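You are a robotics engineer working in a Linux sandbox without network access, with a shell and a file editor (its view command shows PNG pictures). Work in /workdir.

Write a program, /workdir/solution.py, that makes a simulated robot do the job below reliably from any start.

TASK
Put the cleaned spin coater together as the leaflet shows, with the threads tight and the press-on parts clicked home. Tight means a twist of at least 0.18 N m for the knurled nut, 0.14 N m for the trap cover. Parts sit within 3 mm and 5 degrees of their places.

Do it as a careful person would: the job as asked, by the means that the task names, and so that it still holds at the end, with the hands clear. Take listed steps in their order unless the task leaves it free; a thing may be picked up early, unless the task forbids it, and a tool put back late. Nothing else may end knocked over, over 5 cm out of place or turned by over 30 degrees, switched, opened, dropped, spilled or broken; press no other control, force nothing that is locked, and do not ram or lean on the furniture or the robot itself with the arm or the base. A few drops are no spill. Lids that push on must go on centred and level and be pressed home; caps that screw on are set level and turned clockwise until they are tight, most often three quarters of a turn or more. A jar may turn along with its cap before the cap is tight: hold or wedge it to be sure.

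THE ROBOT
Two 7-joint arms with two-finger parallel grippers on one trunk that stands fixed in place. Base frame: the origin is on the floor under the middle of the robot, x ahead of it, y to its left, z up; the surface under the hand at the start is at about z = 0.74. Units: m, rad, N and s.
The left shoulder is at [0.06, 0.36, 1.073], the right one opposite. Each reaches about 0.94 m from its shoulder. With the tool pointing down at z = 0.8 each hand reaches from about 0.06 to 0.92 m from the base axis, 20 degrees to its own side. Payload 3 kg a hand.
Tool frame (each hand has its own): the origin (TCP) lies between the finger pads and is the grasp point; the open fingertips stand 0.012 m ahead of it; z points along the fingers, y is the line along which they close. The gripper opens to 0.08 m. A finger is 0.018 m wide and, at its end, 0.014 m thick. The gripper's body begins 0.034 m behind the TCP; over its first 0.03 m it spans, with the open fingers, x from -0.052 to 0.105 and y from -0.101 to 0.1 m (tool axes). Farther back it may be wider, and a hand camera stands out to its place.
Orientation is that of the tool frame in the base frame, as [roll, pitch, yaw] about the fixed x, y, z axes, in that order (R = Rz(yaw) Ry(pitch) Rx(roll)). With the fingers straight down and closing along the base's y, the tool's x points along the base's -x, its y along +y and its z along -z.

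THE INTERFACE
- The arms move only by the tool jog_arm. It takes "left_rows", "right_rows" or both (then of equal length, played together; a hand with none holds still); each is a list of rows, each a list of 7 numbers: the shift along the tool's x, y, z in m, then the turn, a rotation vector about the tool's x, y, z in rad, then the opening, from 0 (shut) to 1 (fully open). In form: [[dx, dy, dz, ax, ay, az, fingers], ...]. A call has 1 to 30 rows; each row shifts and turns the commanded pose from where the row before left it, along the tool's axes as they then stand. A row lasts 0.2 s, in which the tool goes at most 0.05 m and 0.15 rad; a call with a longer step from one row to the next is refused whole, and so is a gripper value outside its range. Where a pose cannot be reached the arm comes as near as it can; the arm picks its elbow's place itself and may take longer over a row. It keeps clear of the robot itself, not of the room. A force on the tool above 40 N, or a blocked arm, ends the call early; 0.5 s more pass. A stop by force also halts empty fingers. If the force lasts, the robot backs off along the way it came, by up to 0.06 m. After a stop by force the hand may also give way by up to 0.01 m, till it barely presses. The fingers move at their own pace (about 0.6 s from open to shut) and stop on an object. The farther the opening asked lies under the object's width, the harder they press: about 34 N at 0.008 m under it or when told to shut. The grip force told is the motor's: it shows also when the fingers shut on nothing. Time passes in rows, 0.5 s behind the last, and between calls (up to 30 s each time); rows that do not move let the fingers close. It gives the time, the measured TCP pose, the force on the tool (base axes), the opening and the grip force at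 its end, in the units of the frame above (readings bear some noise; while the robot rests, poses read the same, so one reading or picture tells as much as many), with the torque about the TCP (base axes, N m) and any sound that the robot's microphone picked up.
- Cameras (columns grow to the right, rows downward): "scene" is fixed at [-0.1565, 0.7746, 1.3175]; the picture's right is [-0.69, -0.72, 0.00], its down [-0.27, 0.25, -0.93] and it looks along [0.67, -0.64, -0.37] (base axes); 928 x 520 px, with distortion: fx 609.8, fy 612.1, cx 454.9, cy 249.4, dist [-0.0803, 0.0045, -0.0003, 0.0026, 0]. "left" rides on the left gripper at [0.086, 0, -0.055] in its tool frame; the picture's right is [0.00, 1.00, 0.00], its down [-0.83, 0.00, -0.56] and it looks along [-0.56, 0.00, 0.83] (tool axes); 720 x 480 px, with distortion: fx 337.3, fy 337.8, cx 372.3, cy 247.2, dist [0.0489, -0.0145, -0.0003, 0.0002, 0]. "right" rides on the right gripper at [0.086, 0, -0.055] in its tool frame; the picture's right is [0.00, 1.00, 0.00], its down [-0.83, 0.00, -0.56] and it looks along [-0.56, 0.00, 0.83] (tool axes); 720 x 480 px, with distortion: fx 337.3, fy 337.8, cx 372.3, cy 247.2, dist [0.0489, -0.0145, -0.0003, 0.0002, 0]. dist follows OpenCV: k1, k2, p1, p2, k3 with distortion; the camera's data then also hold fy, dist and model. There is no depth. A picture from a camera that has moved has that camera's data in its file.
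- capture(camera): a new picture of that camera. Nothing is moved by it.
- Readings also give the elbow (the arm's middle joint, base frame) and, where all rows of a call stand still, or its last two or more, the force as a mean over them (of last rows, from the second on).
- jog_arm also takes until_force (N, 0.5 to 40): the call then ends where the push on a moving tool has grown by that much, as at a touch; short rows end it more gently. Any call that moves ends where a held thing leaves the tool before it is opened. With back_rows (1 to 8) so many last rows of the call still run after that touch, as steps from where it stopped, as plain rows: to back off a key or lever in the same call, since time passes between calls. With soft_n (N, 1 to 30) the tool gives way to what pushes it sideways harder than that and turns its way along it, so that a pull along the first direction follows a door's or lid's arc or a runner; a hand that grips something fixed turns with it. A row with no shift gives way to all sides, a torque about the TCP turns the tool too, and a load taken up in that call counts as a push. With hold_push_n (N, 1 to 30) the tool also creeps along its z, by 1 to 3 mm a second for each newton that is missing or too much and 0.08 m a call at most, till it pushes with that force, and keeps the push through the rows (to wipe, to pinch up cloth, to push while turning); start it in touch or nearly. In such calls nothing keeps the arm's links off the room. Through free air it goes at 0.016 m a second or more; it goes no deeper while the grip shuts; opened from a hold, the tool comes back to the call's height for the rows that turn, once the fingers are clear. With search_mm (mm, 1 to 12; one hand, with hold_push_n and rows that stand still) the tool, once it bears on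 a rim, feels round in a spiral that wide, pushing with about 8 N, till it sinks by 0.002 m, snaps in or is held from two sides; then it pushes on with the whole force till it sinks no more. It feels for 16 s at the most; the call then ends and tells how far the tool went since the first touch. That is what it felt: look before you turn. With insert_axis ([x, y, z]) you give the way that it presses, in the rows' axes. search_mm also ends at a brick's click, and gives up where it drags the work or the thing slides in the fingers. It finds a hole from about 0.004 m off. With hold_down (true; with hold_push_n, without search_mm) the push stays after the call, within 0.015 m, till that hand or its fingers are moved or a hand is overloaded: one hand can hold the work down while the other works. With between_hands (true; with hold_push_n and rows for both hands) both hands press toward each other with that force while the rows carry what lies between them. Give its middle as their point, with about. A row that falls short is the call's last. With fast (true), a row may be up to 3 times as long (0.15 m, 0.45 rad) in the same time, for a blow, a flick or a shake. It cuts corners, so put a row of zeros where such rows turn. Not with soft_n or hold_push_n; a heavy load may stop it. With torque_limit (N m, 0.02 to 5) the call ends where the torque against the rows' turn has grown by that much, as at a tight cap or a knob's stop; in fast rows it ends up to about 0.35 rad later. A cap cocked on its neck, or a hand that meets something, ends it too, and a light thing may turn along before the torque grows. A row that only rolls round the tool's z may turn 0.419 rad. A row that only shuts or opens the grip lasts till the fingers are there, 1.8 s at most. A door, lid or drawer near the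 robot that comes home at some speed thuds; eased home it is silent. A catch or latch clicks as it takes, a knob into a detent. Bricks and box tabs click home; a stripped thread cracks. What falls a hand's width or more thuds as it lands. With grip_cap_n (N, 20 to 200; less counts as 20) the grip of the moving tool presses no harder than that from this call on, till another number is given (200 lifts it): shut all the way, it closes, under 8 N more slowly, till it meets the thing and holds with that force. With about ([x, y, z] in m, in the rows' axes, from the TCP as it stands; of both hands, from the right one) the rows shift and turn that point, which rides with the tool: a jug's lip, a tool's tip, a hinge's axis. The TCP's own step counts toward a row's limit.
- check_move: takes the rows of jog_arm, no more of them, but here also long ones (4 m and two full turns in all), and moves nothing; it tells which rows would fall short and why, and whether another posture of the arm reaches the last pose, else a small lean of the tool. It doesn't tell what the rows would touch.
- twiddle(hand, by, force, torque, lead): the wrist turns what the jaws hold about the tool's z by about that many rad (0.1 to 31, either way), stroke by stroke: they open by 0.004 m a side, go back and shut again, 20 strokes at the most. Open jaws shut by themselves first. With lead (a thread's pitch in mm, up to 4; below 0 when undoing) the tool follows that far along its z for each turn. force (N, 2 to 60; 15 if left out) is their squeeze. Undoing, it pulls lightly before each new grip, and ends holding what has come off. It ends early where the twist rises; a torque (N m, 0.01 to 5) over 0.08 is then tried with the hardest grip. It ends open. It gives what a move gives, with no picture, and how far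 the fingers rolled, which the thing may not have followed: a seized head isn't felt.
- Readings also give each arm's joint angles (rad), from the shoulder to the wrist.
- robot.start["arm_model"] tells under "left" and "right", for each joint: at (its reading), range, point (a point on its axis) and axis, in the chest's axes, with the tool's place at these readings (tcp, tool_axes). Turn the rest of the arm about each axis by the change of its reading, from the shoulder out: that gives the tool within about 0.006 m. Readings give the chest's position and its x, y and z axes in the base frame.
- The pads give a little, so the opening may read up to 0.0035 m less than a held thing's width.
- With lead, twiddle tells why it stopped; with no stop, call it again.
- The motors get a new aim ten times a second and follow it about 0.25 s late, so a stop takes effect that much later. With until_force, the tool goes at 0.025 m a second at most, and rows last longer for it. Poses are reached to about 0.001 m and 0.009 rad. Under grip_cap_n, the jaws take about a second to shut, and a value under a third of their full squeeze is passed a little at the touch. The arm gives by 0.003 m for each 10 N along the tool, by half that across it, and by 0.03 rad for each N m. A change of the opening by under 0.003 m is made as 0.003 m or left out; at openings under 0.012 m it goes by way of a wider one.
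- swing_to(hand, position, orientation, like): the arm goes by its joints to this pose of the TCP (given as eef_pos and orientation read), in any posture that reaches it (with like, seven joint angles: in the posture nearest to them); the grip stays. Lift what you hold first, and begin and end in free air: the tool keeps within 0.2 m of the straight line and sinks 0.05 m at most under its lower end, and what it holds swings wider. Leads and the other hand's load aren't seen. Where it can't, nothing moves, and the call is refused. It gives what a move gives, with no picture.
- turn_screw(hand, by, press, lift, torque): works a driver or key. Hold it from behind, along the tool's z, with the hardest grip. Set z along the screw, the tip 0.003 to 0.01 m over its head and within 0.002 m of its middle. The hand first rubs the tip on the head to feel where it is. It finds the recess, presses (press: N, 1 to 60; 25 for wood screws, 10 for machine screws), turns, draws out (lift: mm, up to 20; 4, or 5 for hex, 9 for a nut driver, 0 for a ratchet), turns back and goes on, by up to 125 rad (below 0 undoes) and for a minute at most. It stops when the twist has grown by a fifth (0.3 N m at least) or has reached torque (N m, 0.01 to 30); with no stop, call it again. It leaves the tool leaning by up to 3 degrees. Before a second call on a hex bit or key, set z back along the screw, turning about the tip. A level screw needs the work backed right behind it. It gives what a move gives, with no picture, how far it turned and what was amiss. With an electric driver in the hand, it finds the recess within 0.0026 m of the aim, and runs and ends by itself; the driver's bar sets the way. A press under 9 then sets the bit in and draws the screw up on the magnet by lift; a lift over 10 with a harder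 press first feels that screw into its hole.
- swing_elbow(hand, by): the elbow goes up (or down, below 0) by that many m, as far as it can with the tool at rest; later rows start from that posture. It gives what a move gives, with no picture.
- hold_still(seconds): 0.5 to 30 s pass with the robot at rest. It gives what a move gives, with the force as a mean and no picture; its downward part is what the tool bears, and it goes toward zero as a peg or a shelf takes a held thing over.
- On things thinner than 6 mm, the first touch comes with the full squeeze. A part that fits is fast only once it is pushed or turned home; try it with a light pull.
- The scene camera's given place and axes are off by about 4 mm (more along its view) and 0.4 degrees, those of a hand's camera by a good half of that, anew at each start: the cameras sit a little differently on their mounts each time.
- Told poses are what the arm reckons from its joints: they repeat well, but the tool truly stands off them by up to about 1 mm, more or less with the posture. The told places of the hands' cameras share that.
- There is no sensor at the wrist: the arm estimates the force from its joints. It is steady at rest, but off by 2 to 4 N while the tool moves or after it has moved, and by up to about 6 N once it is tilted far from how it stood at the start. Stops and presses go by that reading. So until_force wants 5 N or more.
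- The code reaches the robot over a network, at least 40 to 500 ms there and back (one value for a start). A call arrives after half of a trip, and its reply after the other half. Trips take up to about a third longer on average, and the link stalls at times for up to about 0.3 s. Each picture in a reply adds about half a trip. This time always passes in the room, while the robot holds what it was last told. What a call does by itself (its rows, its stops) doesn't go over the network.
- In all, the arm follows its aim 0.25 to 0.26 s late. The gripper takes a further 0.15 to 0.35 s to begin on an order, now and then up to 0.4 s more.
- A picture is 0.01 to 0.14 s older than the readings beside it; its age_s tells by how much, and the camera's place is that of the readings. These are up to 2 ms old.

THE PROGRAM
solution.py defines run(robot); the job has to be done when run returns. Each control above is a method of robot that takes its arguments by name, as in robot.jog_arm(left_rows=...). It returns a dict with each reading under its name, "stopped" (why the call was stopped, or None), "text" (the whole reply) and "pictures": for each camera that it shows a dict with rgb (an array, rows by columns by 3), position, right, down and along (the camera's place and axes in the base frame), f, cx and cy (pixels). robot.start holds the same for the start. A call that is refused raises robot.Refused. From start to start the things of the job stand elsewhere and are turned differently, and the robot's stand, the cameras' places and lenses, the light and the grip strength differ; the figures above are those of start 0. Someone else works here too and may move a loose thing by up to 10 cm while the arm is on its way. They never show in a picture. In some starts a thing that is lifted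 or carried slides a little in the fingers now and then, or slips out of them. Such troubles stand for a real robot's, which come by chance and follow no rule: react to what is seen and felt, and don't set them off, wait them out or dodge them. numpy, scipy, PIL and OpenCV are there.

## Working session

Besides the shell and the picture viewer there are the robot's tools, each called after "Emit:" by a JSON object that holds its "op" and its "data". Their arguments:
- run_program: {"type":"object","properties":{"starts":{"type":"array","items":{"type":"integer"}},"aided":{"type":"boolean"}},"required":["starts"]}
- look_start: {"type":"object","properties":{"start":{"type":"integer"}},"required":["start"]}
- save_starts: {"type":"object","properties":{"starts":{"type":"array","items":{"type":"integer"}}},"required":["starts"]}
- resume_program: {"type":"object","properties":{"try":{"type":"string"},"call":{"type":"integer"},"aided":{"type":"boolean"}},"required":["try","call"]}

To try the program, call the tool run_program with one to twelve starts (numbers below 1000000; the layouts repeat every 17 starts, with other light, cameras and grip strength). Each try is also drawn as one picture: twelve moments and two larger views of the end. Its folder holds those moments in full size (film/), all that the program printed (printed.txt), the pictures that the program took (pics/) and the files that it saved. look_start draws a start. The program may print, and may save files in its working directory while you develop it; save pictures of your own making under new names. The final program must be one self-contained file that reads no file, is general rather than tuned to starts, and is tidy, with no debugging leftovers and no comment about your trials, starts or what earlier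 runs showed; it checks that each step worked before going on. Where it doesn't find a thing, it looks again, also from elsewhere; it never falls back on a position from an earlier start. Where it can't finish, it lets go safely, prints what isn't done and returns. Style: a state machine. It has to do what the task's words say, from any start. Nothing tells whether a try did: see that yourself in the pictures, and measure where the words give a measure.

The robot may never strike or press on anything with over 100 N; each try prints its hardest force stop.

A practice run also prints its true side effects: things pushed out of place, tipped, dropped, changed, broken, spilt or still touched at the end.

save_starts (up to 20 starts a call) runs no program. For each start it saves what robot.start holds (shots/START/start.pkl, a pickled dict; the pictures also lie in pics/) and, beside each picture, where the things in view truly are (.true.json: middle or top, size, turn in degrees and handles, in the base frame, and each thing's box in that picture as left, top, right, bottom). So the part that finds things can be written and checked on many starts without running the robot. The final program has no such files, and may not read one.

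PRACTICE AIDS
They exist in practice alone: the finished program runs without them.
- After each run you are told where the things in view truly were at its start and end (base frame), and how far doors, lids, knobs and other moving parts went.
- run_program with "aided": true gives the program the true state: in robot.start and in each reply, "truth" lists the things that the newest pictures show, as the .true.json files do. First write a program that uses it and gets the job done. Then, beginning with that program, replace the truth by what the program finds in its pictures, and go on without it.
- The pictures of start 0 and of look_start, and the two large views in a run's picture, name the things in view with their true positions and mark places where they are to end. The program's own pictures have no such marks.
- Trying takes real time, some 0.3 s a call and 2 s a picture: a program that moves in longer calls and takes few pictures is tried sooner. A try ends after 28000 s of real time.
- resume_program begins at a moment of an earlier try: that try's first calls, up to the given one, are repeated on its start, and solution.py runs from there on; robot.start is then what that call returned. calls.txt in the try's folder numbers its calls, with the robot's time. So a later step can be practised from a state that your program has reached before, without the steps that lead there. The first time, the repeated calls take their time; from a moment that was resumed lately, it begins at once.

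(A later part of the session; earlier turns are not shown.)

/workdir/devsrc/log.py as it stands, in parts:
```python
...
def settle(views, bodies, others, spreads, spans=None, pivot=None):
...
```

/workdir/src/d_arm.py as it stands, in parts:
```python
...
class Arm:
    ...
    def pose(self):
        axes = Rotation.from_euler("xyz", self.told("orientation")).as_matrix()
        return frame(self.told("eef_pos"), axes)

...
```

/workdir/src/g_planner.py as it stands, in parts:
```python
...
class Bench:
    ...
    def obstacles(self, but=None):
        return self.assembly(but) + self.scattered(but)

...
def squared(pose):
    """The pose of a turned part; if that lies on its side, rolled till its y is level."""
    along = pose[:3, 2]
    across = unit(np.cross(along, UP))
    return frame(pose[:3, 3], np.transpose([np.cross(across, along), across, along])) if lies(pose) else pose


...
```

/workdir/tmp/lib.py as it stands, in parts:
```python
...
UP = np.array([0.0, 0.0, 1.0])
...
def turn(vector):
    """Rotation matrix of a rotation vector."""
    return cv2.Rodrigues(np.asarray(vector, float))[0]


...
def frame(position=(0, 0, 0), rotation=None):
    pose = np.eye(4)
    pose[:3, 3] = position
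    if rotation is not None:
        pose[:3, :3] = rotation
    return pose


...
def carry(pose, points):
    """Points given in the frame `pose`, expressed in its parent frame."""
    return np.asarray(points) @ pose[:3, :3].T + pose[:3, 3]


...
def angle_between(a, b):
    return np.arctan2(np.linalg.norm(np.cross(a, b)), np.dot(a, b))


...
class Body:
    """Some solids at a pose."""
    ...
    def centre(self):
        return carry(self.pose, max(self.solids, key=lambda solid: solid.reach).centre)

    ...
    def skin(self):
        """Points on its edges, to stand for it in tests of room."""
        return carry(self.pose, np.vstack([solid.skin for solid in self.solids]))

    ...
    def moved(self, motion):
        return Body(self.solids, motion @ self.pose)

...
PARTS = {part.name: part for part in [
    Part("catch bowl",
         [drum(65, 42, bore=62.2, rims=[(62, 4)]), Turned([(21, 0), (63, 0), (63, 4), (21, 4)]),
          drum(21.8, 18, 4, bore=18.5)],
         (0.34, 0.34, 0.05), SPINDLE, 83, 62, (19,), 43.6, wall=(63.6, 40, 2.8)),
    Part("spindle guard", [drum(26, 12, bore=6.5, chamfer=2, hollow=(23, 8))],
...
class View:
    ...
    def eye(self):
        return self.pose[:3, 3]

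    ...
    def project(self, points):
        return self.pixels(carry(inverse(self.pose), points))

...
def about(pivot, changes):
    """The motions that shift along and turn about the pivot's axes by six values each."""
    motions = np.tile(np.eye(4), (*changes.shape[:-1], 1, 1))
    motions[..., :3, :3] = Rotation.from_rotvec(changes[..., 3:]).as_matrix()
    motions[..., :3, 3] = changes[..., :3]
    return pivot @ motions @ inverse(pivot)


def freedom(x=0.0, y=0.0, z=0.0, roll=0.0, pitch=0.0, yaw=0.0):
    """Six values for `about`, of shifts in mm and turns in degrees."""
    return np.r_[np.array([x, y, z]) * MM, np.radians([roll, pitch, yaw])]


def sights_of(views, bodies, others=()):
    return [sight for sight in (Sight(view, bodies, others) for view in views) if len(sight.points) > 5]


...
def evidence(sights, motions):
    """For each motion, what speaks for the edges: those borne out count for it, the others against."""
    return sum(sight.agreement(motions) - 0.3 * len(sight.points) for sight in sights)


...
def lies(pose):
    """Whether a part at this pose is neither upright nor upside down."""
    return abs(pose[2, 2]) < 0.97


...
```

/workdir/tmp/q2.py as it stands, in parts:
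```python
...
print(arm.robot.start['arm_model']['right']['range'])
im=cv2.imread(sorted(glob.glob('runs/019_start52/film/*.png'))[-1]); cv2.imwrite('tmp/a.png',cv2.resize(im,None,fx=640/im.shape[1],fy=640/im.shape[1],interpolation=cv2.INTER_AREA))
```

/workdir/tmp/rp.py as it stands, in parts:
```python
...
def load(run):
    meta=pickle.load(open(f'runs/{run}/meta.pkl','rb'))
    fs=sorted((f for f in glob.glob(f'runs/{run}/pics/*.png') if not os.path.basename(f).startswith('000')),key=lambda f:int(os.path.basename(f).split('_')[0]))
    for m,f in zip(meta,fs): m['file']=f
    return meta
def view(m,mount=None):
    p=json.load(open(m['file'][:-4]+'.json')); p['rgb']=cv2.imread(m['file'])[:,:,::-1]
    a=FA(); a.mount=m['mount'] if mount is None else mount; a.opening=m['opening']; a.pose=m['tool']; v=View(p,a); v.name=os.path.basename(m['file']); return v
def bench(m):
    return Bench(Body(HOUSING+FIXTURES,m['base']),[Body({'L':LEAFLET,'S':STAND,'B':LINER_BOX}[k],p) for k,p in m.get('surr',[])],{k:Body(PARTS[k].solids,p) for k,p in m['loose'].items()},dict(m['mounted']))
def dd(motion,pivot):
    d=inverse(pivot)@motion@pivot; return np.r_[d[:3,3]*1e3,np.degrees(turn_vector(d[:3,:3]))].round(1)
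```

```bash
cd /workdir && cat src/f_finder.py; cat tmp/ed.py; cat tmp/t2.py; cat devsrc/log.py
```

```text
# --------------------------------------------------------------------------------------
# Finding things on the table
# --------------------------------------------------------------------------------------

ROUGHLY = freedom(5, 5, yaw=3)


def level_edges(view, known=()):
    """Per pixel, weighted: the edge's direction were it level (angle doubled), its strength, and 1.

    Known bodies are left out.
    """
    usable = view.usable.steps.copy()
    for body in known:
        for solid in body.solids:
            seen = carry(inverse(view.pose) @ body.pose, solid.skin)
            if (ahead := seen[:, 2] > 0.01).any():
                outline = cv2.convexHull(np.rint(view.pixels(seen[ahead])).astype(np.int32))
                cv2.polylines(cv2.fillConvexPoly(usable, outline, 0), [outline], True, 0, 7)
    pixels = np.dstack([*np.meshgrid(*map(np.arange, view.size)), np.ones(view.size[::-1])]).astype(np.float32)
    field = view.field.values
    angle, strength = np.arctan2(field[..., 1], field[..., 0]) / 2, np.linalg.norm(field, axis=2)
    normal = np.dstack([-np.sin(angle), np.cos(angle)])
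    across = cv2.transform(np.dstack([normal, -(normal * pixels[..., :2]).sum(2)]), view.pose[:2, :3] @ view.lens.T)
    rays = unit(cv2.transform(pixels, view.pose[:3, :3] @ np.linalg.inv(view.lens)))
    weight = (usable > 0) * np.clip((-rays[..., 2] - 0.35) / 0.4, 0, 1)
    layer = np.dstack([-doubled(across) * strength[..., None], strength ** 2, np.ones_like(strength)])
    return Layer(layer * weight[..., None], np.int8)


class Sweep:
    """The edges of many views laid over one another on level planes.

    An edge shows sharply on the plane at its own height and washes out on all others.
    """

    CELL, LEVEL = 1.25 * MM, 2 * MM
    CORNER, SIZE = np.array([0.1, -0.9]), (896, 1536)

    def __init__(self, views, known=()):
        self.layers = [(view, level_edges(view, known)) for view in views]
        self.levels = {}

    def plane(self, height):
        """The mean of the views' layers on the plane at this height over the table."""
        to_room = np.array([[self.CELL, 0, self.CORNER[0]], [0, self.CELL, self.CORNER[1]],
                            [0, 0, TABLE + height], [0, 0, 1]])
        total = np.zeros((*self.SIZE[::-1], 4), np.float32)
        for view, layer in self.layers:
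            total += cv2.warpPerspective(layer.values, view.lens @ inverse(view.pose)[:3] @ to_room, self.SIZE,
                                         flags=cv2.INTER_LINEAR | cv2.WARP_INVERSE_MAP)
        return total[..., :3] / (total[..., 3:] + 0.5)

    def spectrum(self, level, shrink):
        if (level, shrink) not in self.levels:
            mean = cv2.resize(self.plane(level * self.LEVEL), None, None, 1 / shrink, 1 / shrink,
                              cv2.INTER_AREA)
            self.levels[level, shrink] = Layer(mean[..., :2], np.int8)
        return fft.fft2(self.levels[level, shrink].values.view(np.complex64)[..., 0])

    def scores(self, edges, yaw, shrink):
        """For every place of their origin, how well these level edges are borne out."""
        points, tangents = (vectors @ turn(yaw * UP).T for vectors in edges)
        cells = np.rint(points[:, :2] / (self.CELL * shrink)).astype(int)
        levels = np.rint(points[:, 2] / self.LEVEL).astype(int)
        directions = doubled(tangents[:, :2]) @ (1, 1j) / len(points)
        total = 0
        for level in np.unique(levels):
            spectrum, here = self.spectrum(level, shrink), levels == level
            kernel = np.zeros_like(spectrum)
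            np.add.at(kernel, (cells[here, 1], cells[here, 0]), directions[here])
            spectrum *= fft.fft2(kernel, overwrite_x=True).conj()
            total += spectrum
        return fft.ifft2(total).real

    def spot(self, solids, sweep_angle=0.0, count=8, absent=()):
        """The likeliest places of solids that stand on the table, turned within `sweep_angle`.

        The edges of the solids in `absent` count against a place.
        """
        body, eye = Body(solids, np.eye(4)), 100 * UP
        points, tangents = body.edges(eye)
        keep = (np.abs(tangents[:, 2]) < 0.3) & ~body.hides(points, eye)
        radius = np.linalg.norm(points[keep, :2], axis=1).max()
        shrink = 1 if not sweep_angle else 2 if radius < 0.125 else 4
        best, best_yaw = -np.inf, np.float32(0)
        for yaw in np.arange(0, sweep_angle + 1e-6, 1.5 * self.CELL * shrink / radius):
            score = self.scores((points[keep], tangents[keep]), yaw, shrink)
            for solid in absent:
                score -= 0.6 * np.maximum(self.scores(solid.rims, yaw, shrink), 0)
            best, best_yaw = np.maximum(score, best), np.where(score > best, np.float32(yaw), best_yaw)
        return [Body(solids, upright(*place, TABLE, best_yaw[index]))
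                for place, index in self.peaks(best, max(radius / 3, 12 * MM), count)]

    def strays(self, size, last, count):
        """The places in reach where edges crowd as on a thing of that size, near its last place first."""
        crowding = cv2.GaussianBlur(self.plane(10 * MM)[..., 2], (0, 0), max(size / 4, 6 * MM) / self.CELL)
        places = self.CORNER + self.CELL * np.dstack(np.meshgrid(*map(np.arange, self.SIZE))).astype(np.float32)
        crowding = np.maximum(crowding - np.median(crowding[in_reach(places)]), 0) * in_reach(places)
        if last is not None:
            crowding /= np.maximum(np.linalg.norm(places - last[:2], axis=2) / 0.12, 1) ** 1.5
        return [np.array([*place, TABLE]) for place, _ in self.peaks(crowding, max(size / 2, 18 * MM), count)]

    def peaks(self, scores, apart, count):
        """The places and the indices of the highest scores that lie so far apart."""
        cell = self.CELL * self.SIZE[1] / len(scores)
        scores = scores * (scores >= cv2.dilate(scores, np.ones((5, 5))))
        for _ in range(count):
            row, column = np.unravel_index(scores.argmax(), scores.shape)
            yield self.CORNER + cell * np.array([column, row]) + (cell - self.CELL) / 2, (row, column)
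            cv2.circle(scores, (int(column), int(row)), int(apart / cell), 0, -1)


def showing(views, points, others, most):
    """The nearest views that show enough of the points."""
    return sorted((view for view in views if view.shows(points, others).mean() > 0.2),
                  key=lambda view: np.linalg.norm(view.eye - points.mean(0)))[:most]


def examine(views, body, others, spans=None, most=5):
    """The body fitted to the nearest views that show it, its support, and those views."""
    views = showing(views, body.skin, others, most)
    spreads = freedom(3, 3) if spans is None else freedom(3, 3, 3, yaw=2) * (spans > 0)
    motion, share = settle(views, [body], others, spreads, spans, upright(*body.centre, heading(body.pose)))
    return body.moved(motion), share, views


def likeliest(views, bodies, others, least, spans=ROUGHLY, most=6):
    """Of some guesses the one that the views bear out best, if that is well enough."""
    examined = [examine(views, body, others, spans, most) for body in bodies
                if not any(overlap(body, other) for other in others)]
    body, share, _ = max(examined, key=lambda found: found[1], default=(None, 0, []))
    return body if share > least else None


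def find_base(views, sweep):
    guesses = sweep.spot(HOUSING + [solid for solid in FIXTURES if solid.reach > 15 * MM], 2 * np.pi, 3)
    return likeliest(views, [Body(HOUSING + FIXTURES, guess.pose) for guess in guesses], [], 0.3)


def find_surroundings(views, sweep, base):
    """The things on the table that are no parts of the coater."""
    sheets = [Body(LEAFLET, edge.pose @ upright(0, 0, 0, yaw)) for yaw in (0, np.pi)
              for edge in sweep.spot(LEAFLET_FOOT, np.pi, 3, BESIDE_LEAFLET)]
    found = [likeliest(views, sheets, [base], 0.55, freedom(5, 45, yaw=1), 12),
             likeliest(views, sweep.spot(STAND, np.pi, 4), [base], 0.5),
             likeliest(views, sweep.spot(LINER_BOX, np.pi), [base], 0.5)]
    return [body for body in found if body is not None]


def likeness(part, body, share, views):
    """The body's support in the views, less something if it has not the part's colour."""
    if not views:
        return 0.0
    light, red = np.median([view.tint(body) for view in views], axis=0)
    off = np.array([light - np.clip(light, *part.tint[:2]), red - part.tint[2]]) / (0.45, 0.2)
    return share - min(0.1 * off @ off, 0.4)


def find_upright(views, sweep, parts, bench):
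    """Gives each part the free place that suits its shape and colour best, large ones first."""
    offers, others = [], bench.obstacles()
    for part in parts:
        guesses = sweep.spot(part.solids, 2 * np.pi, 4) if part.offsets else sweep.spot(part.solids, count=12)
        if part.offsets:
            guesses += [body.moved(about(frame(body.centre), freedom(yaw=180))) for body in guesses]
        for guess in (body for body in guesses if in_reach(body.centre)):
            body, share, seen = examine(views, guess, others, ROUGHLY if part.offsets else None)
            if share > 0.3 and (merit := likeness(part, body, share, seen)) > 0.3:
                offers.append((merit + 0.25 * np.log(part.radius), part.name, body))
    found = {}
    for _, name, body in sorted(offers, key=lambda offer: -offer[0]):
        if name not in found and not any(overlap(body, other) for other in [bench.base, *found.values()]):
            raised = any(overlap(body, other) for other in others if other.solids is STAND)
            found[name] = examine(views, body, others, freedom(5, 5, 12))[0] if raised else body
    return found


def find_resting(views, part, spot, others, span):
    """The part as it most likely rests within `span` mm of a spot, on any of its sides; and its likeness."""
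    views, fitted = showing(views, circle(12 * MM, spot + 10 * MM * UP)[0], others, 4), []
    for stance in part.stances:
        turning = bool(part.offsets) or lies(stance)
        spans, guesses = freedom(span, span, yaw=10 * turning), []
        for yaw in np.radians(np.arange(0, 360, 20 if turning else 360)):
            body = Body(part.solids, upright(*spot, yaw) @ stance)
            if sights := sights_of(views, [body], others):
                motions = trials(sights, frame(spot), spans)
                scores = evidence(sights, motions)
                guesses.append((scores.max(), body.moved(motions[scores.argmax()])))
        for _, guess in sorted(guesses, key=lambda guess: -guess[0])[:3]:
            motion, share = settle(views, [guess], others, freedom(3, 3, 0.5, yaw=4 * turning))
            body = guess.moved(motion)
            fitted.append((evidence(sights_of(views, [body], others), np.eye(4)[None]), body, share))
    _, body, share = max(fitted, key=lambda found: found[0], default=(0, None, 0))
    return body, likeness(part, body, share, views) if fitted else 0.0


def find_leads(views, parts, lost, bench):
    """The places where these parts may rest, as (part, spot), the likeliest first.

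    `lost` tells for some of them where they were last.
    """
    leads, others = [], bench.obstacles()
    sweep = Sweep(views, others) if parts else None
    for part in parts:
        last = lost.get(part.name)
        spots = sweep.strays(part.size, last, 6) + [last] * (last is not None)
        if part.radius > 0.04:
            spots += [body.ground for body in sweep.spot(part.solids, 2 * np.pi * bool(part.offsets), 2)]
        for spot in spots:
            body, merit = find_resting(views, part, spot, others, 6 + part.size / MM / 8)
            if merit > 0.15:
                leads.append((merit, part, np.r_[body.ground[:2], spot[2]]))
    return [lead[1:] for lead in sorted(leads, key=lambda lead: -lead[0])]


def in_reach(places):
    x, y = places[..., 0], places[..., 1]
    return (x > 0.2) & (np.hypot(x - 0.06, np.abs(y) - 0.36) < 0.88)


def lies(pose):
    """Whether a part at this pose is neither upright nor upside down."""
    return abs(pose[2, 2]) < 0.97


def stands(pose):
    return pose[2, 2] > 0 and not lies(pose)


def overlap(first, second):
    """Whether two bodies share ground, seen from above."""
    hulls = [cv2.convexHull(body.skin[:, :2].astype(np.float32) / MM) for body in (first, second)]
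    return cv2.intersectConvexConvex(*hulls)[0] > 20
import glob
def F(c): return glob.glob(f'/workdir/src/{c}_*.py')[0] if len(c)==1 else c
def sub(c, old, new, n=1):
    p=F(c); s=open(p).read(); assert s.count(old)==n,(p,old,s.count(old)); open(p,'w').write(s.replace(old,new))
def between(c, a, b, new):
    p=F(c); s=open(p).read(); assert s.count(a)==1,(p,a,s.count(a)); i=s.index(a); j=s.index(b,i) if b else len(s); open(p,'w').write(s[:i]+new+s[j:])
from rp import *
import p1,sys
def job(run,k):
    M=load(run); m=M[k-1]; b,arms,pl=p1.setup(3); j=p1.setup.job; nb=bench(m)
    b.base,b.surroundings,b.loose,b.mounted=nb.base,nb.surroundings,nb.loose,nb.mounted
    j.steps=[p for p in j.steps if p.name not in b.mounted]
    for a in arms:
        P=m['tool'] if a.hand==m['hand'] else park_pose(a.side); (q,),_=a.postures([P])
        a.reading.update({a.hand+'_eef_pos':P[:3,3],a.hand+'_orientation':roll_pitch_yaw(P),a.hand+'_joint angles':q,a.hand+'_opening':m['opening'] if a.hand==m['hand'] else .08})
        if a.hand==m['hand']: j.arm=a
    return j,M
if __name__=='__main__':
    j,M=job('022_start71',220); pl=j.planner; arm=j.arm; part=PARTS['speed knob']; hold=inverse(arm.pose)@j.bench.loose[part.name].pose
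    w=pl.placing(arm,part,hold,part.width*MM,j.bench.target(part)); print(w.room,w.posture,w.poses[:,:3,3],pl.overreach(j.steps))
    for h in (0,.01,.03,.06,.09):
        print(h,arm.postures([shifted(w.poses[-1],h*UP)],[w.posture]))
    j,M=job('022_start36',243); pl=j.planner; part=PARTS['syringe head']; body=j.bench.loose.get(part.name)
    if body is None: j,M=job('022_start36',243); print('no body'); body=Body(part.solids,[m for m in M if m['n']>242 and part.name in m['loose']][0]['loose'][part.name]); j.bench.loose[part.name]=body
    print(body.centre,np.degrees(angle_between(body.pose[:3,2],UP)),[np.degrees(angle_between(s[:3,2],UP)) for s in part.stances])
    print(len(toppled_holds(part,squared(body.pose),False)),len(list(pl.grasps(part,body))),pl.can_take(part,TIGHT),pl.can_take(part,SCANT))
    for shift,shove,after in pl.slides()[1::2]: print(shift,after.overreach(j.steps),after.can_take(part,COMFORTABLE),bool(pl.shoving(shift,shove)))


# ================= DEV ONLY =================
import time as _time, pickle as _pickle, traceback as _tb, sys as _sys, copy as _copy
np.set_printoptions(suppress=True, precision=1, linewidth=200)
_J = {}
def _L(*a):
    with open('log.txt', 'a') as f: print(*a, file=f)
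def _clock():
    return max(a.reading.get('clock', 0) for a in _J['j'].arms)
_settle = settle
def settle(views, bodies, others, spreads, spans=None, pivot=None):
    m, s = _settle(views, bodies, others, spreads, spans, pivot)
    who = _sys._getframe(1).f_code.co_name
    if who not in ('examine', 'find_resting'):
        p = frame(bodies[0].centre) if pivot is None else pivot
        d = inverse(p) @ m @ p
        n = sum(len(x.points) for x in sights_of(views, [b.moved(m) for b in bodies], others))
        _L('    fit', who, 'd', d[:3, 3] * 1e3, 'deg', np.degrees(turn_vector(d[:3, :3])), 'sup %.2f n %d' % (s, n))
    return m, s
_play = Arm.play
def _p(self, rows, **o):
    h0 = len(self.heard); r = _play(self, rows, **o); j = _J['j']; hd = self.heard[h0:]
    if o or r or hd:
        extra = ''
        if j.hold is not None and j.bench.base is not None:
            extra = 'foot %.1f off %s' % (j.foot, ((j.held.pose - j.bench.goal(j.part))[:2, 3] * 1e3))
        _L('    play', {k: v for k, v in o.items() if k != 'insert_axis'}, len(rows), extra, 'F', self.told('ft_force'), 'Mz %.2f' % self.told('torque')[2],
           'op %.1f' % (self.opening * 1e3), hd, (r or '')[:90].replace('stopped in ', '').replace('the force on the tool changed by as much as was asked', 'TOUCH'), '%.1f' % j.unscrewed if 'torque_limit' in o else '')
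    return r
Arm.play = _p
_call = Arm.call
def _cl(self, control, **a):
    _J['calls'] = _J.get('calls', 0) + 1
    return _call(self, control, **a)
Arm.call = _cl
_fr = find_resting
def find_resting(views, part, spot, others, span):
    b, m = _fr(views, part, spot, others, span)
    if b is not None and (_J.get('state') == 'seek' or m > .15): _L('    rest', part.name, b.centre * 1e3, 'tilt %.0f like %.2f' % (np.degrees(angle_between(b.pose[:3, 2], UP)), m))
    return b, m
_check = Arm.check
def _c(self, stopped, goal):
    e = np.linalg.norm((self.pose - goal)[:3, 3]); a = np.linalg.norm(turn_vector(self.pose[:3, :3].T @ goal[:3, :3]))
    if e > .003 or a > .02: _L('    MOVE ERR %.1f mm %.0f mrad' % (e * 1e3, a * 1e3), _sys._getframe(1).f_code.co_name, self.told('joint angles'), self.reading['text'][:400].replace('\n', ' ') if e > .008 else '')
    _check(self, stopped, goal)
Arm.check = _c
_swing = Arm.swing
def _sw(self, goal, posture):
    t = _clock(); q = self.told('joint angles'); h0 = len(self.heard)
    try: _swing(self, goal, posture)
    finally:
        d = np.abs(self.told('joint angles') - posture).max()
        if d > .3 or self.heard[h0:]: _L('    swing', 'dt %.1f dq %.1f off %.2f' % (_clock() - t, np.abs(q - posture).max(), d), q, self.told('joint angles'), posture, self.heard[h0:])
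Arm.swing = _sw
_nt = Job.note
def _n2(self, s):
    _L('  !!NOTE', self.part.name if self.steps else '', _J['state'], s); return _nt(self, s)
Job.note = _n2
_look = Arm.look
def _lk(self):
    v = _look(self); j = _J['j']; _J['pics'] = _J.get('pics', 0) + 1
    _J.setdefault('meta', []).append(dict(n=_J['pics'], state=_J['state'], part=j.part.name if j.steps else None, tool=self.pose, opening=self.opening, hand=self.hand, mount=self.mount.copy(),
        hold=j.hold, base=j.bench.base and j.bench.base.pose, mounted=_copy.deepcopy(j.bench.mounted), loose={k: b.pose for k, b in j.bench.loose.items()}, truth=self.reading.get('truth'), surr=[({id(LEAFLET): 'L', id(STAND): 'S', id(LINER_BOX): 'B'}[id(b.solids)], b.pose) for b in j.bench.surroundings]))
    tr = self.reading.get('truth')
    if tr and j.steps and _J['state'] not in ('survey', 'calibrate', 'seek'):
        tr = tr['things'] if isinstance(tr, dict) else tr
        t = [x for x in tr if x['name'] == {'lid': 'coater lid'}.get(j.part.name, j.part.name)]
        if t and j.hold is not None:
            sk = j.held; c = carry(sk.pose, (lambda q: (q.min(0) + q.max(0)) / 2)(Body(sk.solids, np.eye(4)).skin))
            _L('    truth-held', (np.array(t[0]['centre']) - c) * 1e3, 'tilt', t[0].get('tilt'))
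    return v
Arm.look = _lk
def _wrap(name):
    f = getattr(Job, name)
    def g(self):
        _J['j'] = self; _J['state'] = name; t = _time.time()
        _L('%s %s t=%.0f call=%d pic=%d' % (name.upper(), self.part.name if self.steps else '', _clock(), _J.get('calls', 0), _J.get('pics', 0)))
        try: r = f(self)
        except (Setback, self.robot.Refused) as e: raise
        except Exception: _L(_tb.format_exc()); _pickle.dump(_J.get('meta'), open('meta.pkl', 'wb')); raise
        if name == 'choose' and r is State.APPROACH:
            p = self.plan; _L('    plan', p.arm.hand, 'tilt %.0f' % np.degrees(np.arcsin(p.pick.poses[0][2, 0])), 'room %.1f' % (p.pick.room * 1e3), self.part.name, 'final', p.target and p.target.final, 'q', p.pick.posture, 'cpu %.0f' % (_time.time() - t))
        if name in ('grasp', 'take'): _L('    hold', self.hold[:3, 3] * 1e3, 'op %.1f' % (self.arm.opening * 1e3), 'gf', self.arm.told('gripper_force'))
        if name == 'choose' and r is State.SHOVE: _L('    shove', self.push.arm.hand, self.push.shift * 1e3, 'op', self.push.opening * 1e3, 'room %.1f' % (self.push.way.room * 1e3))
        if name == 'offer': _L('    meet', self.way.poses[0][:3, 3] * 1e3, self.way.poses[0][:3, 2] * 10, self.handover.pick.poses[0][:3, 2] * 10, 'final', self.handover.target.final, 'cpu %.0f' % (_time.time() - t))
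        if name == 'bring': _L('    room %.1f' % (self.way.room * 1e3), 'q', self.arm.told('joint angles'), 'planned', self.way.posture)
        if name == 'inspect' and self.bench.mounted:
            k = list(self.bench.mounted)[-1]; _L('    mounted', k, (self.bench.mounted[k] - PARTS[k].home)[:3, 3] * 1e3, '%.1f' % np.degrees(heading(self.bench.mounted[k])) if PARTS[k].offsets else '')
        if name == 'calibrate':
            for a in self.arms: _L('    mount', a.hand, a.mount[:3, 3] * 1e3, turn_vector(a.mount[:3, :3]) * 1e3)
        if name == 'find':
            import resource; _L('    rss', resource.getrusage(0).ru_maxrss // 1024, 'cpu %.0f' % _time.process_time())
            _L('    missing', [p.name for p in self.steps if p.name not in self.bench.loose], len(self.bench.surroundings), 'base', self.bench.base.pose[:3, 3] * 1e3, '%.1f' % np.degrees(heading(self.bench.base.pose)))
        if name in ('finish', 'recover', 'choose'): _pickle.dump(_J.get('meta'), open('meta.pkl', 'wb'))
        return r
    setattr(Job, name, g)
for _s in State:
    if _s is not State.DONE: _wrap(_s.name.lower())
```

```bash
cd /workdir && cat tmp/slid.py tmp/rp.py; cat tmp/p1.py; ls runs | tail -30; cat tmp/lg.sh
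```

```text
import sys,re,glob
for r in sorted(glob.glob('runs/0%s*/log.txt'%sys.argv[1])):
    L=open(r).read().split('\n'); st=''; out=[]
    for i,l in enumerate(L):
        if l[:1].isupper(): st=l
        if 'fit has_slid' in l and 'fit has_slid' in L[i-1] and not st.startswith('OFFER'):
            f=lambda s:re.sub(r'\s+',' ',re.sub(r'.*has_slid d|n \d+|deg \[[-0. ]*\]','',s)).strip()
            out.append('   %s %s: %s => %s'%(' '.join(st.split()[1:3]),st.split()[-1],f(L[i-1]),f(l)))
    print(r.split('/')[1]); print('\n'.join(out[:9])) if out else 0
from dev import *
def load(run):
    meta=pickle.load(open(f'runs/{run}/meta.pkl','rb'))
    fs=sorted((f for f in glob.glob(f'runs/{run}/pics/*.png') if not os.path.basename(f).startswith('000')),key=lambda f:int(os.path.basename(f).split('_')[0]))
    for m,f in zip(meta,fs): m['file']=f
    return meta
def view(m,mount=None):
    p=json.load(open(m['file'][:-4]+'.json')); p['rgb']=cv2.imread(m['file'])[:,:,::-1]
    a=FA(); a.mount=m['mount'] if mount is None else mount; a.opening=m['opening']; a.pose=m['tool']; v=View(p,a); v.name=os.path.basename(m['file']); return v
def bench(m):
    return Bench(Body(HOUSING+FIXTURES,m['base']),[Body({'L':LEAFLET,'S':STAND,'B':LINER_BOX}[k],p) for k,p in m.get('surr',[])],{k:Body(PARTS[k].solids,p) for k,p in m['loose'].items()},dict(m['mounted']))
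def dd(motion,pivot):
    d=inverse(pivot)@motion@pivot; return np.r_[d[:3,3]*1e3,np.degrees(turn_vector(d[:3,:3]))].round(1)
from dev import *
import sys
class R: pass
def setup(n):
    r=R(); r.start=pickle.load(open(f'shots/{n}/start.pkl','rb')); j=Job(r)
    Bp,O,F=pickle.load(open('tmp/layouts.pkl','rb'))[n]; b=j.bench
    b.base=Body(HOUSING+FIXTURES,Bp); b.surroundings=[Body({'L':LEAFLET,'S':STAND,'B':LINER_BOX}[k],p) for k,p in O]; b.loose={k:Body(PARTS[k].solids,p) for k,p in F.items()}
    if n==4: b.loose['syringe filter'].pose[2,3]+=.004
    setup.job=j
    return b,j.arms,j.planner
short=lambda k:k.split()[-1][:4]+k[0]*('chuck' in k)
def simulate(j):
    b,pl,arms=j.bench,j.planner,j.arms; t=time.time(); out=['over%.0f'%(pl.overreach(j.steps)*1e3)]
    while j.steps:
        t1=time.time()
        try: st=j.choose()
        except Setback: st=None
        part=j.part; k=part.name; s=short(k); t1=time.time()-t1; p=j.plan
        if st is None or st is State.FINISH: out.append(s+':NONE'+'<%.0fs>'%t1)
        elif st is State.SHOVE:
            j.shoves+=1; b.base=b.base.moved(frame(j.push.shift)); out.append('%s:SHOVE%s%s/%d<%.0fs>'%(s,j.push.arm.hand[0],np.rint(j.push.shift[:2]*1e3).astype(int),j.push.opening*1e3,t1)); continue
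        else:
            j.arm=p.arm; tool=p.pick.poses[0]; pose=squared(b.loose[k].pose)
            hold=inverse(tool)@pose
            if p.target is None:
                _,p=pl.meeting(p.arm,part,hold,p.width,{}); out.append(s+':HAND'); hold=inverse(p.pick.poses[0])@_.poses[0]@hold
            w=pl.placing(p.arm,part,hold,p.width,p.target); tl=round(np.degrees(np.arcsin(tool[2,0])))
            x='%s%s'%(p.arm.hand[0].upper(),('%+d'%tl if tl else '')+('w' if p.width<.005 else ''))
            low=min(p.pick.room,w.room if w else 0)<.0035
            if low: x+='(%.0f,%.0f)'%(p.pick.room*1e3,w.room*1e3 if w else -1)
            if part.pitch:
                q=max([round(float(q[2]),1) if q else 0 for q in (pl.strokes(a,part,b.goal(part)) for a in arms)])
                if q<1.5: x+='[%.1f]'%q
            if t1>15: x+='<%.0fs>'%t1
            if len(x)>5 or abs(tl)>25: out.append(s+':'+x)
            if not p.target.final:
                b.loose[k]=Body(part.solids,w.poses[0]@hold); out.append(s+'->%s'%b.loose[k].centre[:2]); continue
        del b.loose[k]; b.mounted[k]=part.home; j.steps.pop(0)
    return '%.0fs '%(time.time()-t)+' '.join(out)
if __name__=='__main__':
  for n in (map(int,sys.argv[1:]) if sys.argv[1:] else sorted(pickle.load(open('tmp/layouts.pkl','rb')))):
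    setup(n); print(n,simulate(setup.job),flush=True)
018_start60
018_start61
018_start62
018_start63
018_start65
018_start67
019_start51
019_start52
019_start55
019_start57
019_start61
019_start62
019_start63
019_start67
020_start16
020_start3
020_start4
020_start9
021_start36
021_start4
021_start55
021_start67
022_start36
022_start39
022_start62
022_start68
022_start71
022_start78
022_start80
022_start83
#!/bin/bash
# lg.sh RUN pattern [after] [before] : compact log view
sed 's/deg \[[-0. ]*\]//; s/(\(left\|right\) hand)//; s/; the c.*$//; s/until_force/uf/; s/torque_limit/tl/; s/the torque grew by the amount asked/TQ/; s/  */ /g' runs/$1/log.txt | grep --no-group-separator -E -B${4:-0} -A${3:-0} "$2" | cut -c1-${W:-170}
```

```bash
cd /workdir && cat > tmp/slid2.py <<'E'
from rp import *
import sys
def test(v,part,hold):
    held=Body(part.solids,v.tool@hold)
    _,share=settle([v],[held],[],freedom(y=1),pivot=v.tool)
    topwise=abs(hold[2,2])>0.65
    pivot=frame(v.tool[:3,3],v.tool[:3,:3]@turn((0,np.arctan(hold[0,2]/hold[2,2])*topwise,0)))
    motion,better=settle([v],[held],[],freedom(0.3 if topwise else 1,0.5,2,pitch=2),freedom(x=0 if topwise else 4,z=10,pitch=12),pivot)
    return share,better,dd(motion,pivot),topwise
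for run in sys.argv[1:]:
    M=load(run); print(run); gains=[]
    for i,m in enumerate(M):
        if m['state'] in('bring','offer') and m['hold'] is not None and not (M[i-1]['state']==m['state'] and m['state']=='bring'):
            s,b,d,t=test(view(m),PARTS[m['part']],m['hold']); gains.append(b-s)
            if b-s>0.04 or s<0.4: print('  ',m['n'],m['state'],m['part'],'%.2f %.2f'%(s,b),d[[0,1,2,4]],t)
    print('  n',len(gains))
E
python tmp/slid2.py 022_start{36,39,62,68,78,80,83}
```

```text
022_start36
   63 bring catch bowl 0.44 0.57 [-0.5 -0.3  0.4  0. ] True
   123 bring large chuck 0.63 0.84 [-0.1  0.4 -0.9  0.1] True
   138 bring lid 0.51 0.57 [ 0.2  0.   0.3 -0.3] True
   143 bring speed knob 0.44 0.55 [ 0.  -0.   1.3 -9.6] True
   148 bring waste jar 0.29 0.38 [  0.    0.1   1.8 -12.4] True
   164 bring trap cover 0.53 0.63 [-0.2 -0.1 -0.3 -0.9] True
   180 bring post sleeve 0.54 0.58 [ 0.  -0.2 -0.9 -0.5] True
   185 bring dispense arm 0.41 0.64 [ 0.   0.3  0.9 -2.6] True
   193 bring knurled nut 0.45 0.53 [ 0.   0.2 -0.6 -3.8] True
   199 bring syringe filter 0.29 0.42 [ 0.  -0.3  0.8 -0. ] True
  n 18
022_start39
   61 bring catch bowl 0.31 0.61 [ 0.1  0.1  2.2 -0. ] True
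   82 bring splash ring 0.60 0.71 [ 0.3 -0.   0.3  0.2] True
   92 bring speed knob 0.58 0.66 [ 0.1 -0.2 -0.4  3.5] True
   97 bring waste jar 0.53 0.71 [-0.2  0.1 -1.1 -0.3] True
   108 bring vent cap 0.49 0.59 [-0.  -0.4 -0.6 -0.1] True
   113 bring trap cover 0.58 0.72 [ 0.  -0.3 -0.6  1.6] True
   134 bring dispense arm 0.69 0.74 [ 0.  -0.3  0.5  0.1] True
   140 bring knurled nut 0.48 0.57 [-0.   0.1 -0.3  0.1] True
   177 bring resist syringe 0.27 0.69 [-3.  -0.3  3.5 -3. ] False
  n 19
022_start62
   67 bring speed knob 0.48 0.60 [-0.   0.1  0.5 -1.6] True
   72 bring waste jar 0.54 0.65 [0.1 0.6 0.5 0.3] True
   94 bring small chuck 0.66 0.79 [-0.1  0.4 -0.6 -0. ] True
   110 bring dispense arm 0.69 0.75 [ 0.   0.1  0.4 -0.1] True
   126 bring resist syringe 0.30 0.35 [-4.1 -0.  10.1 -6.2] False
  n 20
022_start68
   37 bring catch bowl 0.31 0.42 [ 0.1 -0.2  0.8 -0.3] True
   42 bring spindle guard 0.57 0.66 [-0.2 -0.2 -0.2  0.3] True
   62 bring lid 0.42 0.57 [-0.2  0.3 -0.6 -0.4] True
   67 bring speed knob 0.54 0.64 [ 0.  -0.1 -0.5  3.6] True
   77 bring bronze element 0.31 0.51 [ 0.  -0.   0.8 -4.2] True
   82 bring vent cap 0.33 0.55 [ 0.   0.6  0.9 -1.1] True
   88 bring trap cover 0.43 0.51 [-0.1 -0.2 -0.4 -0.7] True
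   94 bring small chuck 0.54 0.84 [ 0.1 -0.   1.7  0.2] True
   147 bring medium chuck 0.72 0.83 [ 0.1 -0.6  0.5 -0.1] True
   162 bring dispense arm 0.65 0.77 [-0.   0.1  0.3 -0.9] True
   167 bring knurled nut 0.36 0.54 [-0.  -0.1 -0.6 -0.1] True
   178 bring resist syringe 0.47 0.53 [ 0.5 -0.6  0.   0.1] False
   238 bring resist syringe 0.14 0.52 [ 0.9 -0.2  2.3 -1. ] False
  n 21
022_start78
   37 bring catch bowl 0.25 0.31 [-0.  -0.2 -0.9  0.9] True
   43 bring spindle guard 0.28 0.61 [ 0.2 -0.2  0.8 -0.4] True
   90 bring lid 0.45 0.51 [-0.3  0.3 -0.2 -0.3] True
   95 bring speed knob 0.23 0.53 [ 0.  -0.1  0.8  3.6] True
   101 bring waste jar 0.29 0.31 [ 0.  -0.2 10.1  0.3] True
   107 bring bronze element 0.47 0.51 [-0.  -0.2  0.3  0.1] True
   123 bring small chuck 0.45 0.85 [-0.   0.2  2.   2.4] True
   151 bring syringe filter 0.38 0.48 [-0.   0.3 -0.6  0.3] True
   156 offer resist syringe 0.38 0.78 [-0.2 -0.2  0.3  5.3] False
   157 offer resist syringe 0.25 0.55 [-2.5 -0.3  1.9  6.2] False
   163 bring resist syringe 0.28 0.63 [-0.  -0.5 -1.7 -0.5] True
   169 bring syringe head 0.29 0.68 [-0.  -0.5  1.8 -1.3] True
  n 23
022_start80
   37 bring catch bowl 0.43 0.59 [ 0.5 -0.2  0.1 -0.1] True
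   42 bring spindle guard 0.15 0.56 [-0.1 -0.2 -1.6  1.2] True
   74 bring large chuck 0.75 0.81 [-0.  -0.5  0.4  0.1] True
   89 bring lid 0.56 0.64 [-0.1  0.2 -0.5 -0.3] True
   94 bring speed knob 0.55 0.61 [ 0.  -0.1 -0.5  3.7] True
   109 bring vent cap 0.33 0.44 [-0.  -0.2 -0.7 -0.1] True
   114 bring trap cover 0.37 0.51 [ 0.  -0.1 -0.4  1.7] True
   171 offer small chuck 0.70 0.82 [-2.4  0.1  3.4 -3.3] False
   175 bring small chuck 0.21 0.25 [ 0.   0.1 -0.1  3.1] True
   206 bring small chuck 0.20 0.61 [-0.  -0.  -0.1 14.3] True
  n 15
022_start83
   37 bring catch bowl 0.42 0.55 [ 0.4 -0.2  0.5 -0.3] True
   42 bring spindle guard 0.35 0.57 [-0.1  0.1 -0.6  0.1] True
   83 bring splash ring 0.56 0.68 [ 0.3 -0.2  0.5  0.2] True
   93 bring speed knob 0.58 0.67 [ 0.  -0.  -0.6  3.4] True
   108 bring vent cap 0.38 0.47 [-0.   0.2 -0.6 -0.3] True
   139 bring knurled nut 0.44 0.54 [-0.   0.  -0.9  2.8] True
   145 bring syringe filter 0.32 0.40 [ 0.   0.  -2.1 -0.1] True
   176 bring syringe filter 0.60 0.73 [-1.5  0.2  1.3  0.1] False
   184 offer resist syringe 0.39 0.73 [-1.3 -0.2  1.   3.9] False
   211 bring resist syringe 0.45 0.53 [-2.9  0.4  2.2 -1.1] False
  n 21
```

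```bash
cd /workdir && cat > tmp/slid2.py <<'E'
from rp import *
import sys
def test(v,part,hold):
    held=Body(part.solids,v.tool@hold)
    cross=abs(hold[2,2])<0.65
    pivot=v.tool@frame(rotation=turn((0,0 if cross else np.arctan(hold[0,2]/hold[2,2]),0)))
    fits=[settle([v],[held],[],a,b,pivot) for a,b in ((freedom(y=1,z=.5),None),(freedom(0.3+cross,0.5,2,pitch=.3),freedom(x=4*cross,z=10)),(freedom(0.3+cross,0.5,2,pitch=2),freedom(x=4*cross,z=10,pitch=16)))]
    return [f[1] for f in fits],[dd(f[0],pivot)[[0,1,2,4]] for f in fits],cross
for run in sys.argv[1:]:
    M=load(run); print(run); gains=[]
    for i,m in enumerate(M):
        if m['state'] in('bring','offer') and m['hold'] is not None and not (M[i-1]['state']==m['state'] and m['state']=='bring'):
            s,d,t=test(view(m),PARTS[m['part']],m['hold'])
            if max(s)-s[0]>0.07 or s[0]<0.3: print('  ',m['n'],m['part'][-8:],'%.2f %.2f %.2f'%tuple(s),d[1],d[2],'X'*t)
E
python tmp/slid2.py 022_start{36,39,62,68,78,80,83} | sed 's/  */ /g'
```

```text
022_start36Traceback (most recent call last):
  File "/workdir/tmp/slid2.py", line 14, in <module>
    if max(s)-s[0]>0.07 or s[0]<0.3: print('  ',m['n'],m['part'][-8:],'%.2f %.2f %.2f'%tuple(s),d[1],d[2],'X'*t)
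                                                                                                          ~~~^~
TypeError: can't multiply sequence by non-int of type 'numpy.bool'
```

```bash
cd /workdir && sed -i "s/'X'\*t/'X'*int(t)/" tmp/slid2.py && python tmp/slid2.py 022_start{36,39,62,68,78,80,83} | sed 's/  */ /g'
```

```text
022_start36
 63 tch bowl 0.45 0.57 0.57 [-0.5 -0.3 0.4 0. ] [-0.5 -0.3 0.4 0. ] 
 123 ge chuck 0.72 0.84 0.84 [-0.1 0.4 -0.8 0.1] [-0.1 0.4 -0.9 0.1] 
 185 ense arm 0.43 0.41 0.64 [ 0. 0. -0.7 -0. ] [ 0. 0.3 0.9 -2.6] 
022_start39
 61 tch bowl 0.32 0.61 0.61 [ 0.1 0.1 2.2 -0. ] [ 0.1 0.1 2.2 -0. ] 
 92 eed knob 0.59 0.59 0.66 [-0. -0.2 0. 0. ] [ 0.1 -0.2 -0.4 3.5] 
 97 aste jar 0.62 0.71 0.71 [-0.2 0.1 -0.9 -0. ] [-0.2 0.1 -1.1 -0.3] 
 113 ap cover 0.56 0.59 0.72 [ 0. -0.3 0.7 -0. ] [ 0. -0.3 -0.6 1.6] 
 177 syringe 0.52 0.70 0.70 [-1.1 -0.2 2.2 0. ] [-1.7 -0.3 2.6 -1.6] X
022_start62
 67 eed knob 0.52 0.55 0.60 [-0. 0.1 0.3 -0. ] [-0. 0.1 0.5 -1.7] 
 94 ll chuck 0.64 0.79 0.79 [-0.1 0.4 -0.6 0. ] [-0.1 0.4 -0.6 -0. ] 
022_start68
 37 tch bowl 0.38 0.45 0.45 [ 0.2 -0.5 0.6 0. ] [ 0.2 -0.5 0.6 0. ] 
 67 eed knob 0.56 0.57 0.64 [-0. -0.1 0.2 -0. ] [ 0. -0.1 -0.5 3.6] 
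 77 element 0.37 0.37 0.48 [-0. -0.1 0.3 0. ] [ 0. -0.1 0.6 -2.5] 
 82 vent cap 0.33 0.51 0.55 [ 0.1 0.5 0.9 -0.1] [ 0. 0.6 0.9 -1.1] 
 94 ll chuck 0.60 0.84 0.84 [ 0.1 -0. 1.7 0. ] [ 0.1 -0. 1.7 0.2] 
 162 ense arm 0.64 0.69 0.78 [-0. -0.1 -0. -0.1] [-0. 0.1 0.3 -0.9] 
 238 syringe 0.15 0.50 0.52 [ 1.6 -0.3 2. -0. ] [ 0.8 -0.2 2.3 -1.1] X
022_start78
 37 tch bowl 0.26 0.29 0.31 [ 0.1 -0.2 -0.8 0. ] [-0. -0.2 -0.8 0.9] 
 95 eed knob 0.23 0.54 0.54 [-0. -0.2 1.4 -0. ] [ 0. -0.1 0.8 3.8] 
 101 aste jar 0.29 0.31 0.31 [-0. -0.2 9.9 0. ] [ 0. -0.2 10.1 0.3] 
 123 ll chuck 0.46 0.84 0.83 [ 0.1 0.1 2.2 -0. ] [ 0.1 0.1 2.2 -0.6] 
 156 syringe 0.38 0.42 0.78 [-1.3 -0. 1.1 -0. ] [-0.4 -0.2 0.4 5.3] X
 157 syringe 0.24 0.35 0.66 [-4.5 -0.3 4.4 0. ] [-2.2 -0.3 1.8 5.9] X
 163 syringe 0.48 0.64 0.63 [-0.1 -0.4 -1.6 -0.1] [-0. -0.5 -1.7 -0.5] 
 169 nge head 0.33 0.66 0.68 [-0. -0.5 1.7 -0. ] [-0. -0.5 1.7 -1.3] 
022_start80
 37 tch bowl 0.45 0.58 0.58 [ 0.5 -0.1 0.1 0. ] [ 0.5 -0.1 0.1 0.2] 
 42 le guard 0.19 0.50 0.56 [-0.1 -0.1 -1.4 0.1] [-0.1 -0.2 -1.6 1.2] 
 94 eed knob 0.55 0.55 0.62 [-0. -0.1 0. 0. ] [ 0. -0.1 -0.5 3.9] 
 114 ap cover 0.39 0.41 0.51 [ 0. -0.1 0.8 -0. ] [ 0. -0.1 -0.4 1.7] 
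 171 ll chuck 0.74 0.79 0.82 [ 1.3 0. -0.4 0. ] [-1.2 0. 2.4 -2.4] X
 175 ll chuck 0.22 0.26 0.25 [ 0. -0. 1.9 0. ] [ 0. 0.1 -0.1 3.1] 
 206 ll chuck 0.20 0.46 0.62 [-0. -0.2 2.1 -0. ] [-0.1 0. -0.2 16.6] 
022_start83
 37 tch bowl 0.48 0.56 0.56 [ 0.4 -0.2 0.4 -0.1] [ 0.4 -0.2 0.4 0. ] 
 93 eed knob 0.58 0.58 0.67 [-0. -0.1 0. -0. ] [ 0. -0.1 -0.6 4. ] 
 145 e filter 0.32 0.40 0.40 [ 0. 0. -2.2 0. ] [ 0. 0. -2.1 -0.1] 
 184 syringe 0.39 0.47 0.72 [-2.9 0.1 2.5 0. ] [-1.4 -0.2 1. 3.9] X
```

```bash
cd /workdir && cat > tmp/flip.py <<'E'
from rp import *
import sys
def flipped(body): return body.moved(about(frame(Body(body.solids,body.pose).skin.mean(0)*0+carry(body.pose,(0,0,PARTS[name].height/2)),squared(body.pose)[:3,:3]),freedom(pitch=180)))
for run in sys.argv[1:]:
    M=load(run)
    for i,m in enumerate(M):
        if m['state']=='grasp' and M[i-1]['state']=='approach':
            name=m['part']; b=bench(m); body=b.loose[name]; others=b.obstacles(name)
            if name=='dispense arm': continue
            for views in ([view(M[i-1])],[view(M[i-1]),view(m)]):
                out=[]
                for c in (body,flipped(body)):
                    mo,s=settle(views,[c],others,freedom(2,2,.7,yaw=2*lies(c.pose)),freedom(2,2)); c=c.moved(mo)
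                    out.append((s,evidence(sights_of(views,[c],others),np.eye(4)[None])[0]))
                if out[1][1]>out[0][1]*.75 or lies(body.pose): print(run,m['n'],name,len(views),'tilt %.0f'%np.degrees(angle_between(body.pose[:3,2],UP)),np.round(out,2).tolist())
E
python tmp/flip.py 022_start{80,68,36,83}
```

```text
022_start80 92 speed knob 1 tilt 0 [[0.7, 36.86], [0.6, 31.96]]
022_start80 92 speed knob 2 tilt 0 [[0.62, 59.45], [0.53, 50.06]]
022_start80 102 bronze element 1 tilt 0 [[0.76, 46.6], [0.76, 46.6]]
022_start80 102 bronze element 2 tilt 0 [[0.7, 80.56], [0.7, 80.56]]
022_start80 168 small chuck 1 tilt 90 [[0.77, 41.72], [0.76, 74.4]]
022_start80 168 small chuck 2 tilt 90 [[0.79, 85.83], [0.81, 163.59]]
022_start80 204 small chuck 1 tilt 0 [[0.56, 41.82], [0.73, 37.13]]
022_start80 204 small chuck 2 tilt 0 [[0.57, 88.54], [0.72, 72.93]]
022_start80 238 small chuck 1 tilt 0 [[0.56, 42.48], [0.73, 37.33]]
022_start80 238 small chuck 2 tilt 0 [[0.57, 88.31], [0.72, 73.19]]
022_start68 65 speed knob 1 tilt 0 [[0.74, 40.64], [0.63, 35.59]]
022_start68 65 speed knob 2 tilt 0 [[0.69, 72.66], [0.59, 62.71]]
022_start68 75 bronze element 1 tilt 0 [[0.72, 42.56], [0.72, 42.56]]
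022_start68 75 bronze element 2 tilt 0 [[0.65, 70.84], [0.65, 70.84]]
022_start68 86 trap cover 1 tilt 0 [[0.67, 59.76], [0.51, 45.88]]
022_start68 86 trap cover 2 tilt 0 [[0.62, 101.93], [0.47, 77.14]]
022_start68 150 post sleeve 1 tilt 0 [[0.7, 74.93], [0.7, 75.16]]
022_start68 150 post sleeve 2 tilt 0 [[0.62, 115.69], [0.62, 115.66]]
022_start68 176 resist syringe 1 tilt 90 [[0.56, 90.74], [0.47, 59.28]]
022_start68 176 resist syringe 2 tilt 90 [[0.58, 190.1], [0.48, 118.08]]
022_start68 206 resist syringe 1 tilt 90 [[0.54, 82.99], [0.44, 49.6]]
022_start68 206 resist syringe 2 tilt 90 [[0.54, 164.08], [0.38, 54.89]]
022_start68 236 resist syringe 1 tilt 90 [[0.54, 83.9], [0.46, 54.03]]
022_start68 236 resist syringe 2 tilt 90 [[0.55, 172.43], [0.46, 107.31]]
022_start36 141 speed knob 1 tilt 0 [[0.66, 33.12], [0.57, 29.31]]
022_start36 141 speed knob 2 tilt 0 [[0.6, 55.05], [0.52, 46.7]]
022_start36 152 bronze element 1 tilt 0 [[0.65, 35.43], [0.65, 35.43]]
022_start36 152 bronze element 2 tilt 0 [[0.59, 58.95], [0.59, 58.95]]
022_start36 178 post sleeve 1 tilt 0 [[0.68, 70.57], [0.68, 70.25]]
022_start36 178 post sleeve 2 tilt 0 [[0.56, 92.61], [0.56, 93.24]]
022_start36 203 resist syringe 1 tilt 90 [[0.6, 101.27], [0.5, 71.54]]
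022_start36 203 resist syringe 2 tilt 90 [[0.56, 171.91], [0.48, 120.75]]
022_start83 91 speed knob 1 tilt 0 [[0.71, 37.68], [0.61, 33.46]]
022_start83 91 speed knob 2 tilt 0 [[0.66, 66.02], [0.56, 57.1]]
022_start83 101 bronze element 1 tilt 0 [[0.71, 41.79], [0.71, 41.79]]
022_start83 101 bronze element 2 tilt 0 [[0.64, 68.19], [0.64, 68.19]]
022_start83 127 post sleeve 1 tilt 0 [[0.7, 74.06], [0.7, 73.98]]
022_start83 127 post sleeve 2 tilt 0 [[0.56, 93.57], [0.56, 93.58]]
022_start83 174 syringe filter 1 tilt 90 [[0.68, 66.37], [0.12, -26.28]]
022_start83 174 syringe filter 2 tilt 90 [[0.68, 128.02], [0.19, -31.33]]
022_start83 182 resist syringe 1 tilt 90 [[0.59, 100.19], [0.54, 75.48]]
022_start83 182 resist syringe 2 tilt 90 [[0.59, 178.1], [0.55, 143.37]]
022_start83 209 resist syringe 1 tilt 90 [[0.6, 102.46], [0.51, 74.42]]
022_start83 209 resist syringe 2 tilt 90 [[0.58, 179.84], [0.49, 127.4]]
```

```bash
cd /workdir && cat tmp/w.py | head -20; cat > tmp/crop.py <<'E'
from rp import *
import sys
run=sys.argv[1]; M=load(run); tiles=[]
for k in map(int,sys.argv[2].split(',')):
    m=M[k-1]; v=view(m); name=sys.argv[3] if len(sys.argv)>3 else m['part']
    P=m['tool']@m['hold'] if m['hold'] is not None else m['loose'][name]
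    c=v.project(Body(PARTS[name].solids,P).centre[None])[0]; h=int(sys.argv[4]) if len(sys.argv)>4 else 60
    im=np.clip(v.image.values,0,255).astype(np.uint8); im=np.pad(im,((h,h),(h,h),(0,0))); x,y=np.rint(c).astype(int)+h
    t=cv2.resize(im[y-h:y+h,x-h:x+h],(300,300),interpolation=cv2.INTER_CUBIC); t=np.clip(255*(t/255)**.6,0,255).astype(np.uint8); cv2.putText(t,str(k),(4,16),0,.5,(255,0,0),1); tiles.append(t)
while len(tiles)%4: tiles.append(tiles[0]*0)
cv2.imwrite('tmp/a.png',np.vstack([np.hstack(tiles[i:i+4]) for i in range(0,len(tiles),4)])[:,:,::-1])
E
python tmp/crop.py 022_start80 167,168,203,204
```

```text
# w.py RUN a b x y z [k] : crops around a world point in the k nearest views
from rp import *
import sys
run=sys.argv[1]; meta=load(run); a,b=int(sys.argv[2]),int(sys.argv[3]); P=np.array(list(map(float,sys.argv[4:7]))); k=int(sys.argv[7]) if len(sys.argv)>7 else 4; R=float(sys.argv[8]) if len(sys.argv)>8 else .035
vs=[view(m) for m in meta[a-1:b]]; vs=sorted((v for v in vs if v.shows(P[None])[0]),key=lambda v:np.linalg.norm(v.eye-P))[:k]
sheet([crop(v,v.project(P+R*np.array([[1,0,0],[-1,0,0],[0,1,0],[0,-1,0]])),220,v.name) for v in vs],k)
```

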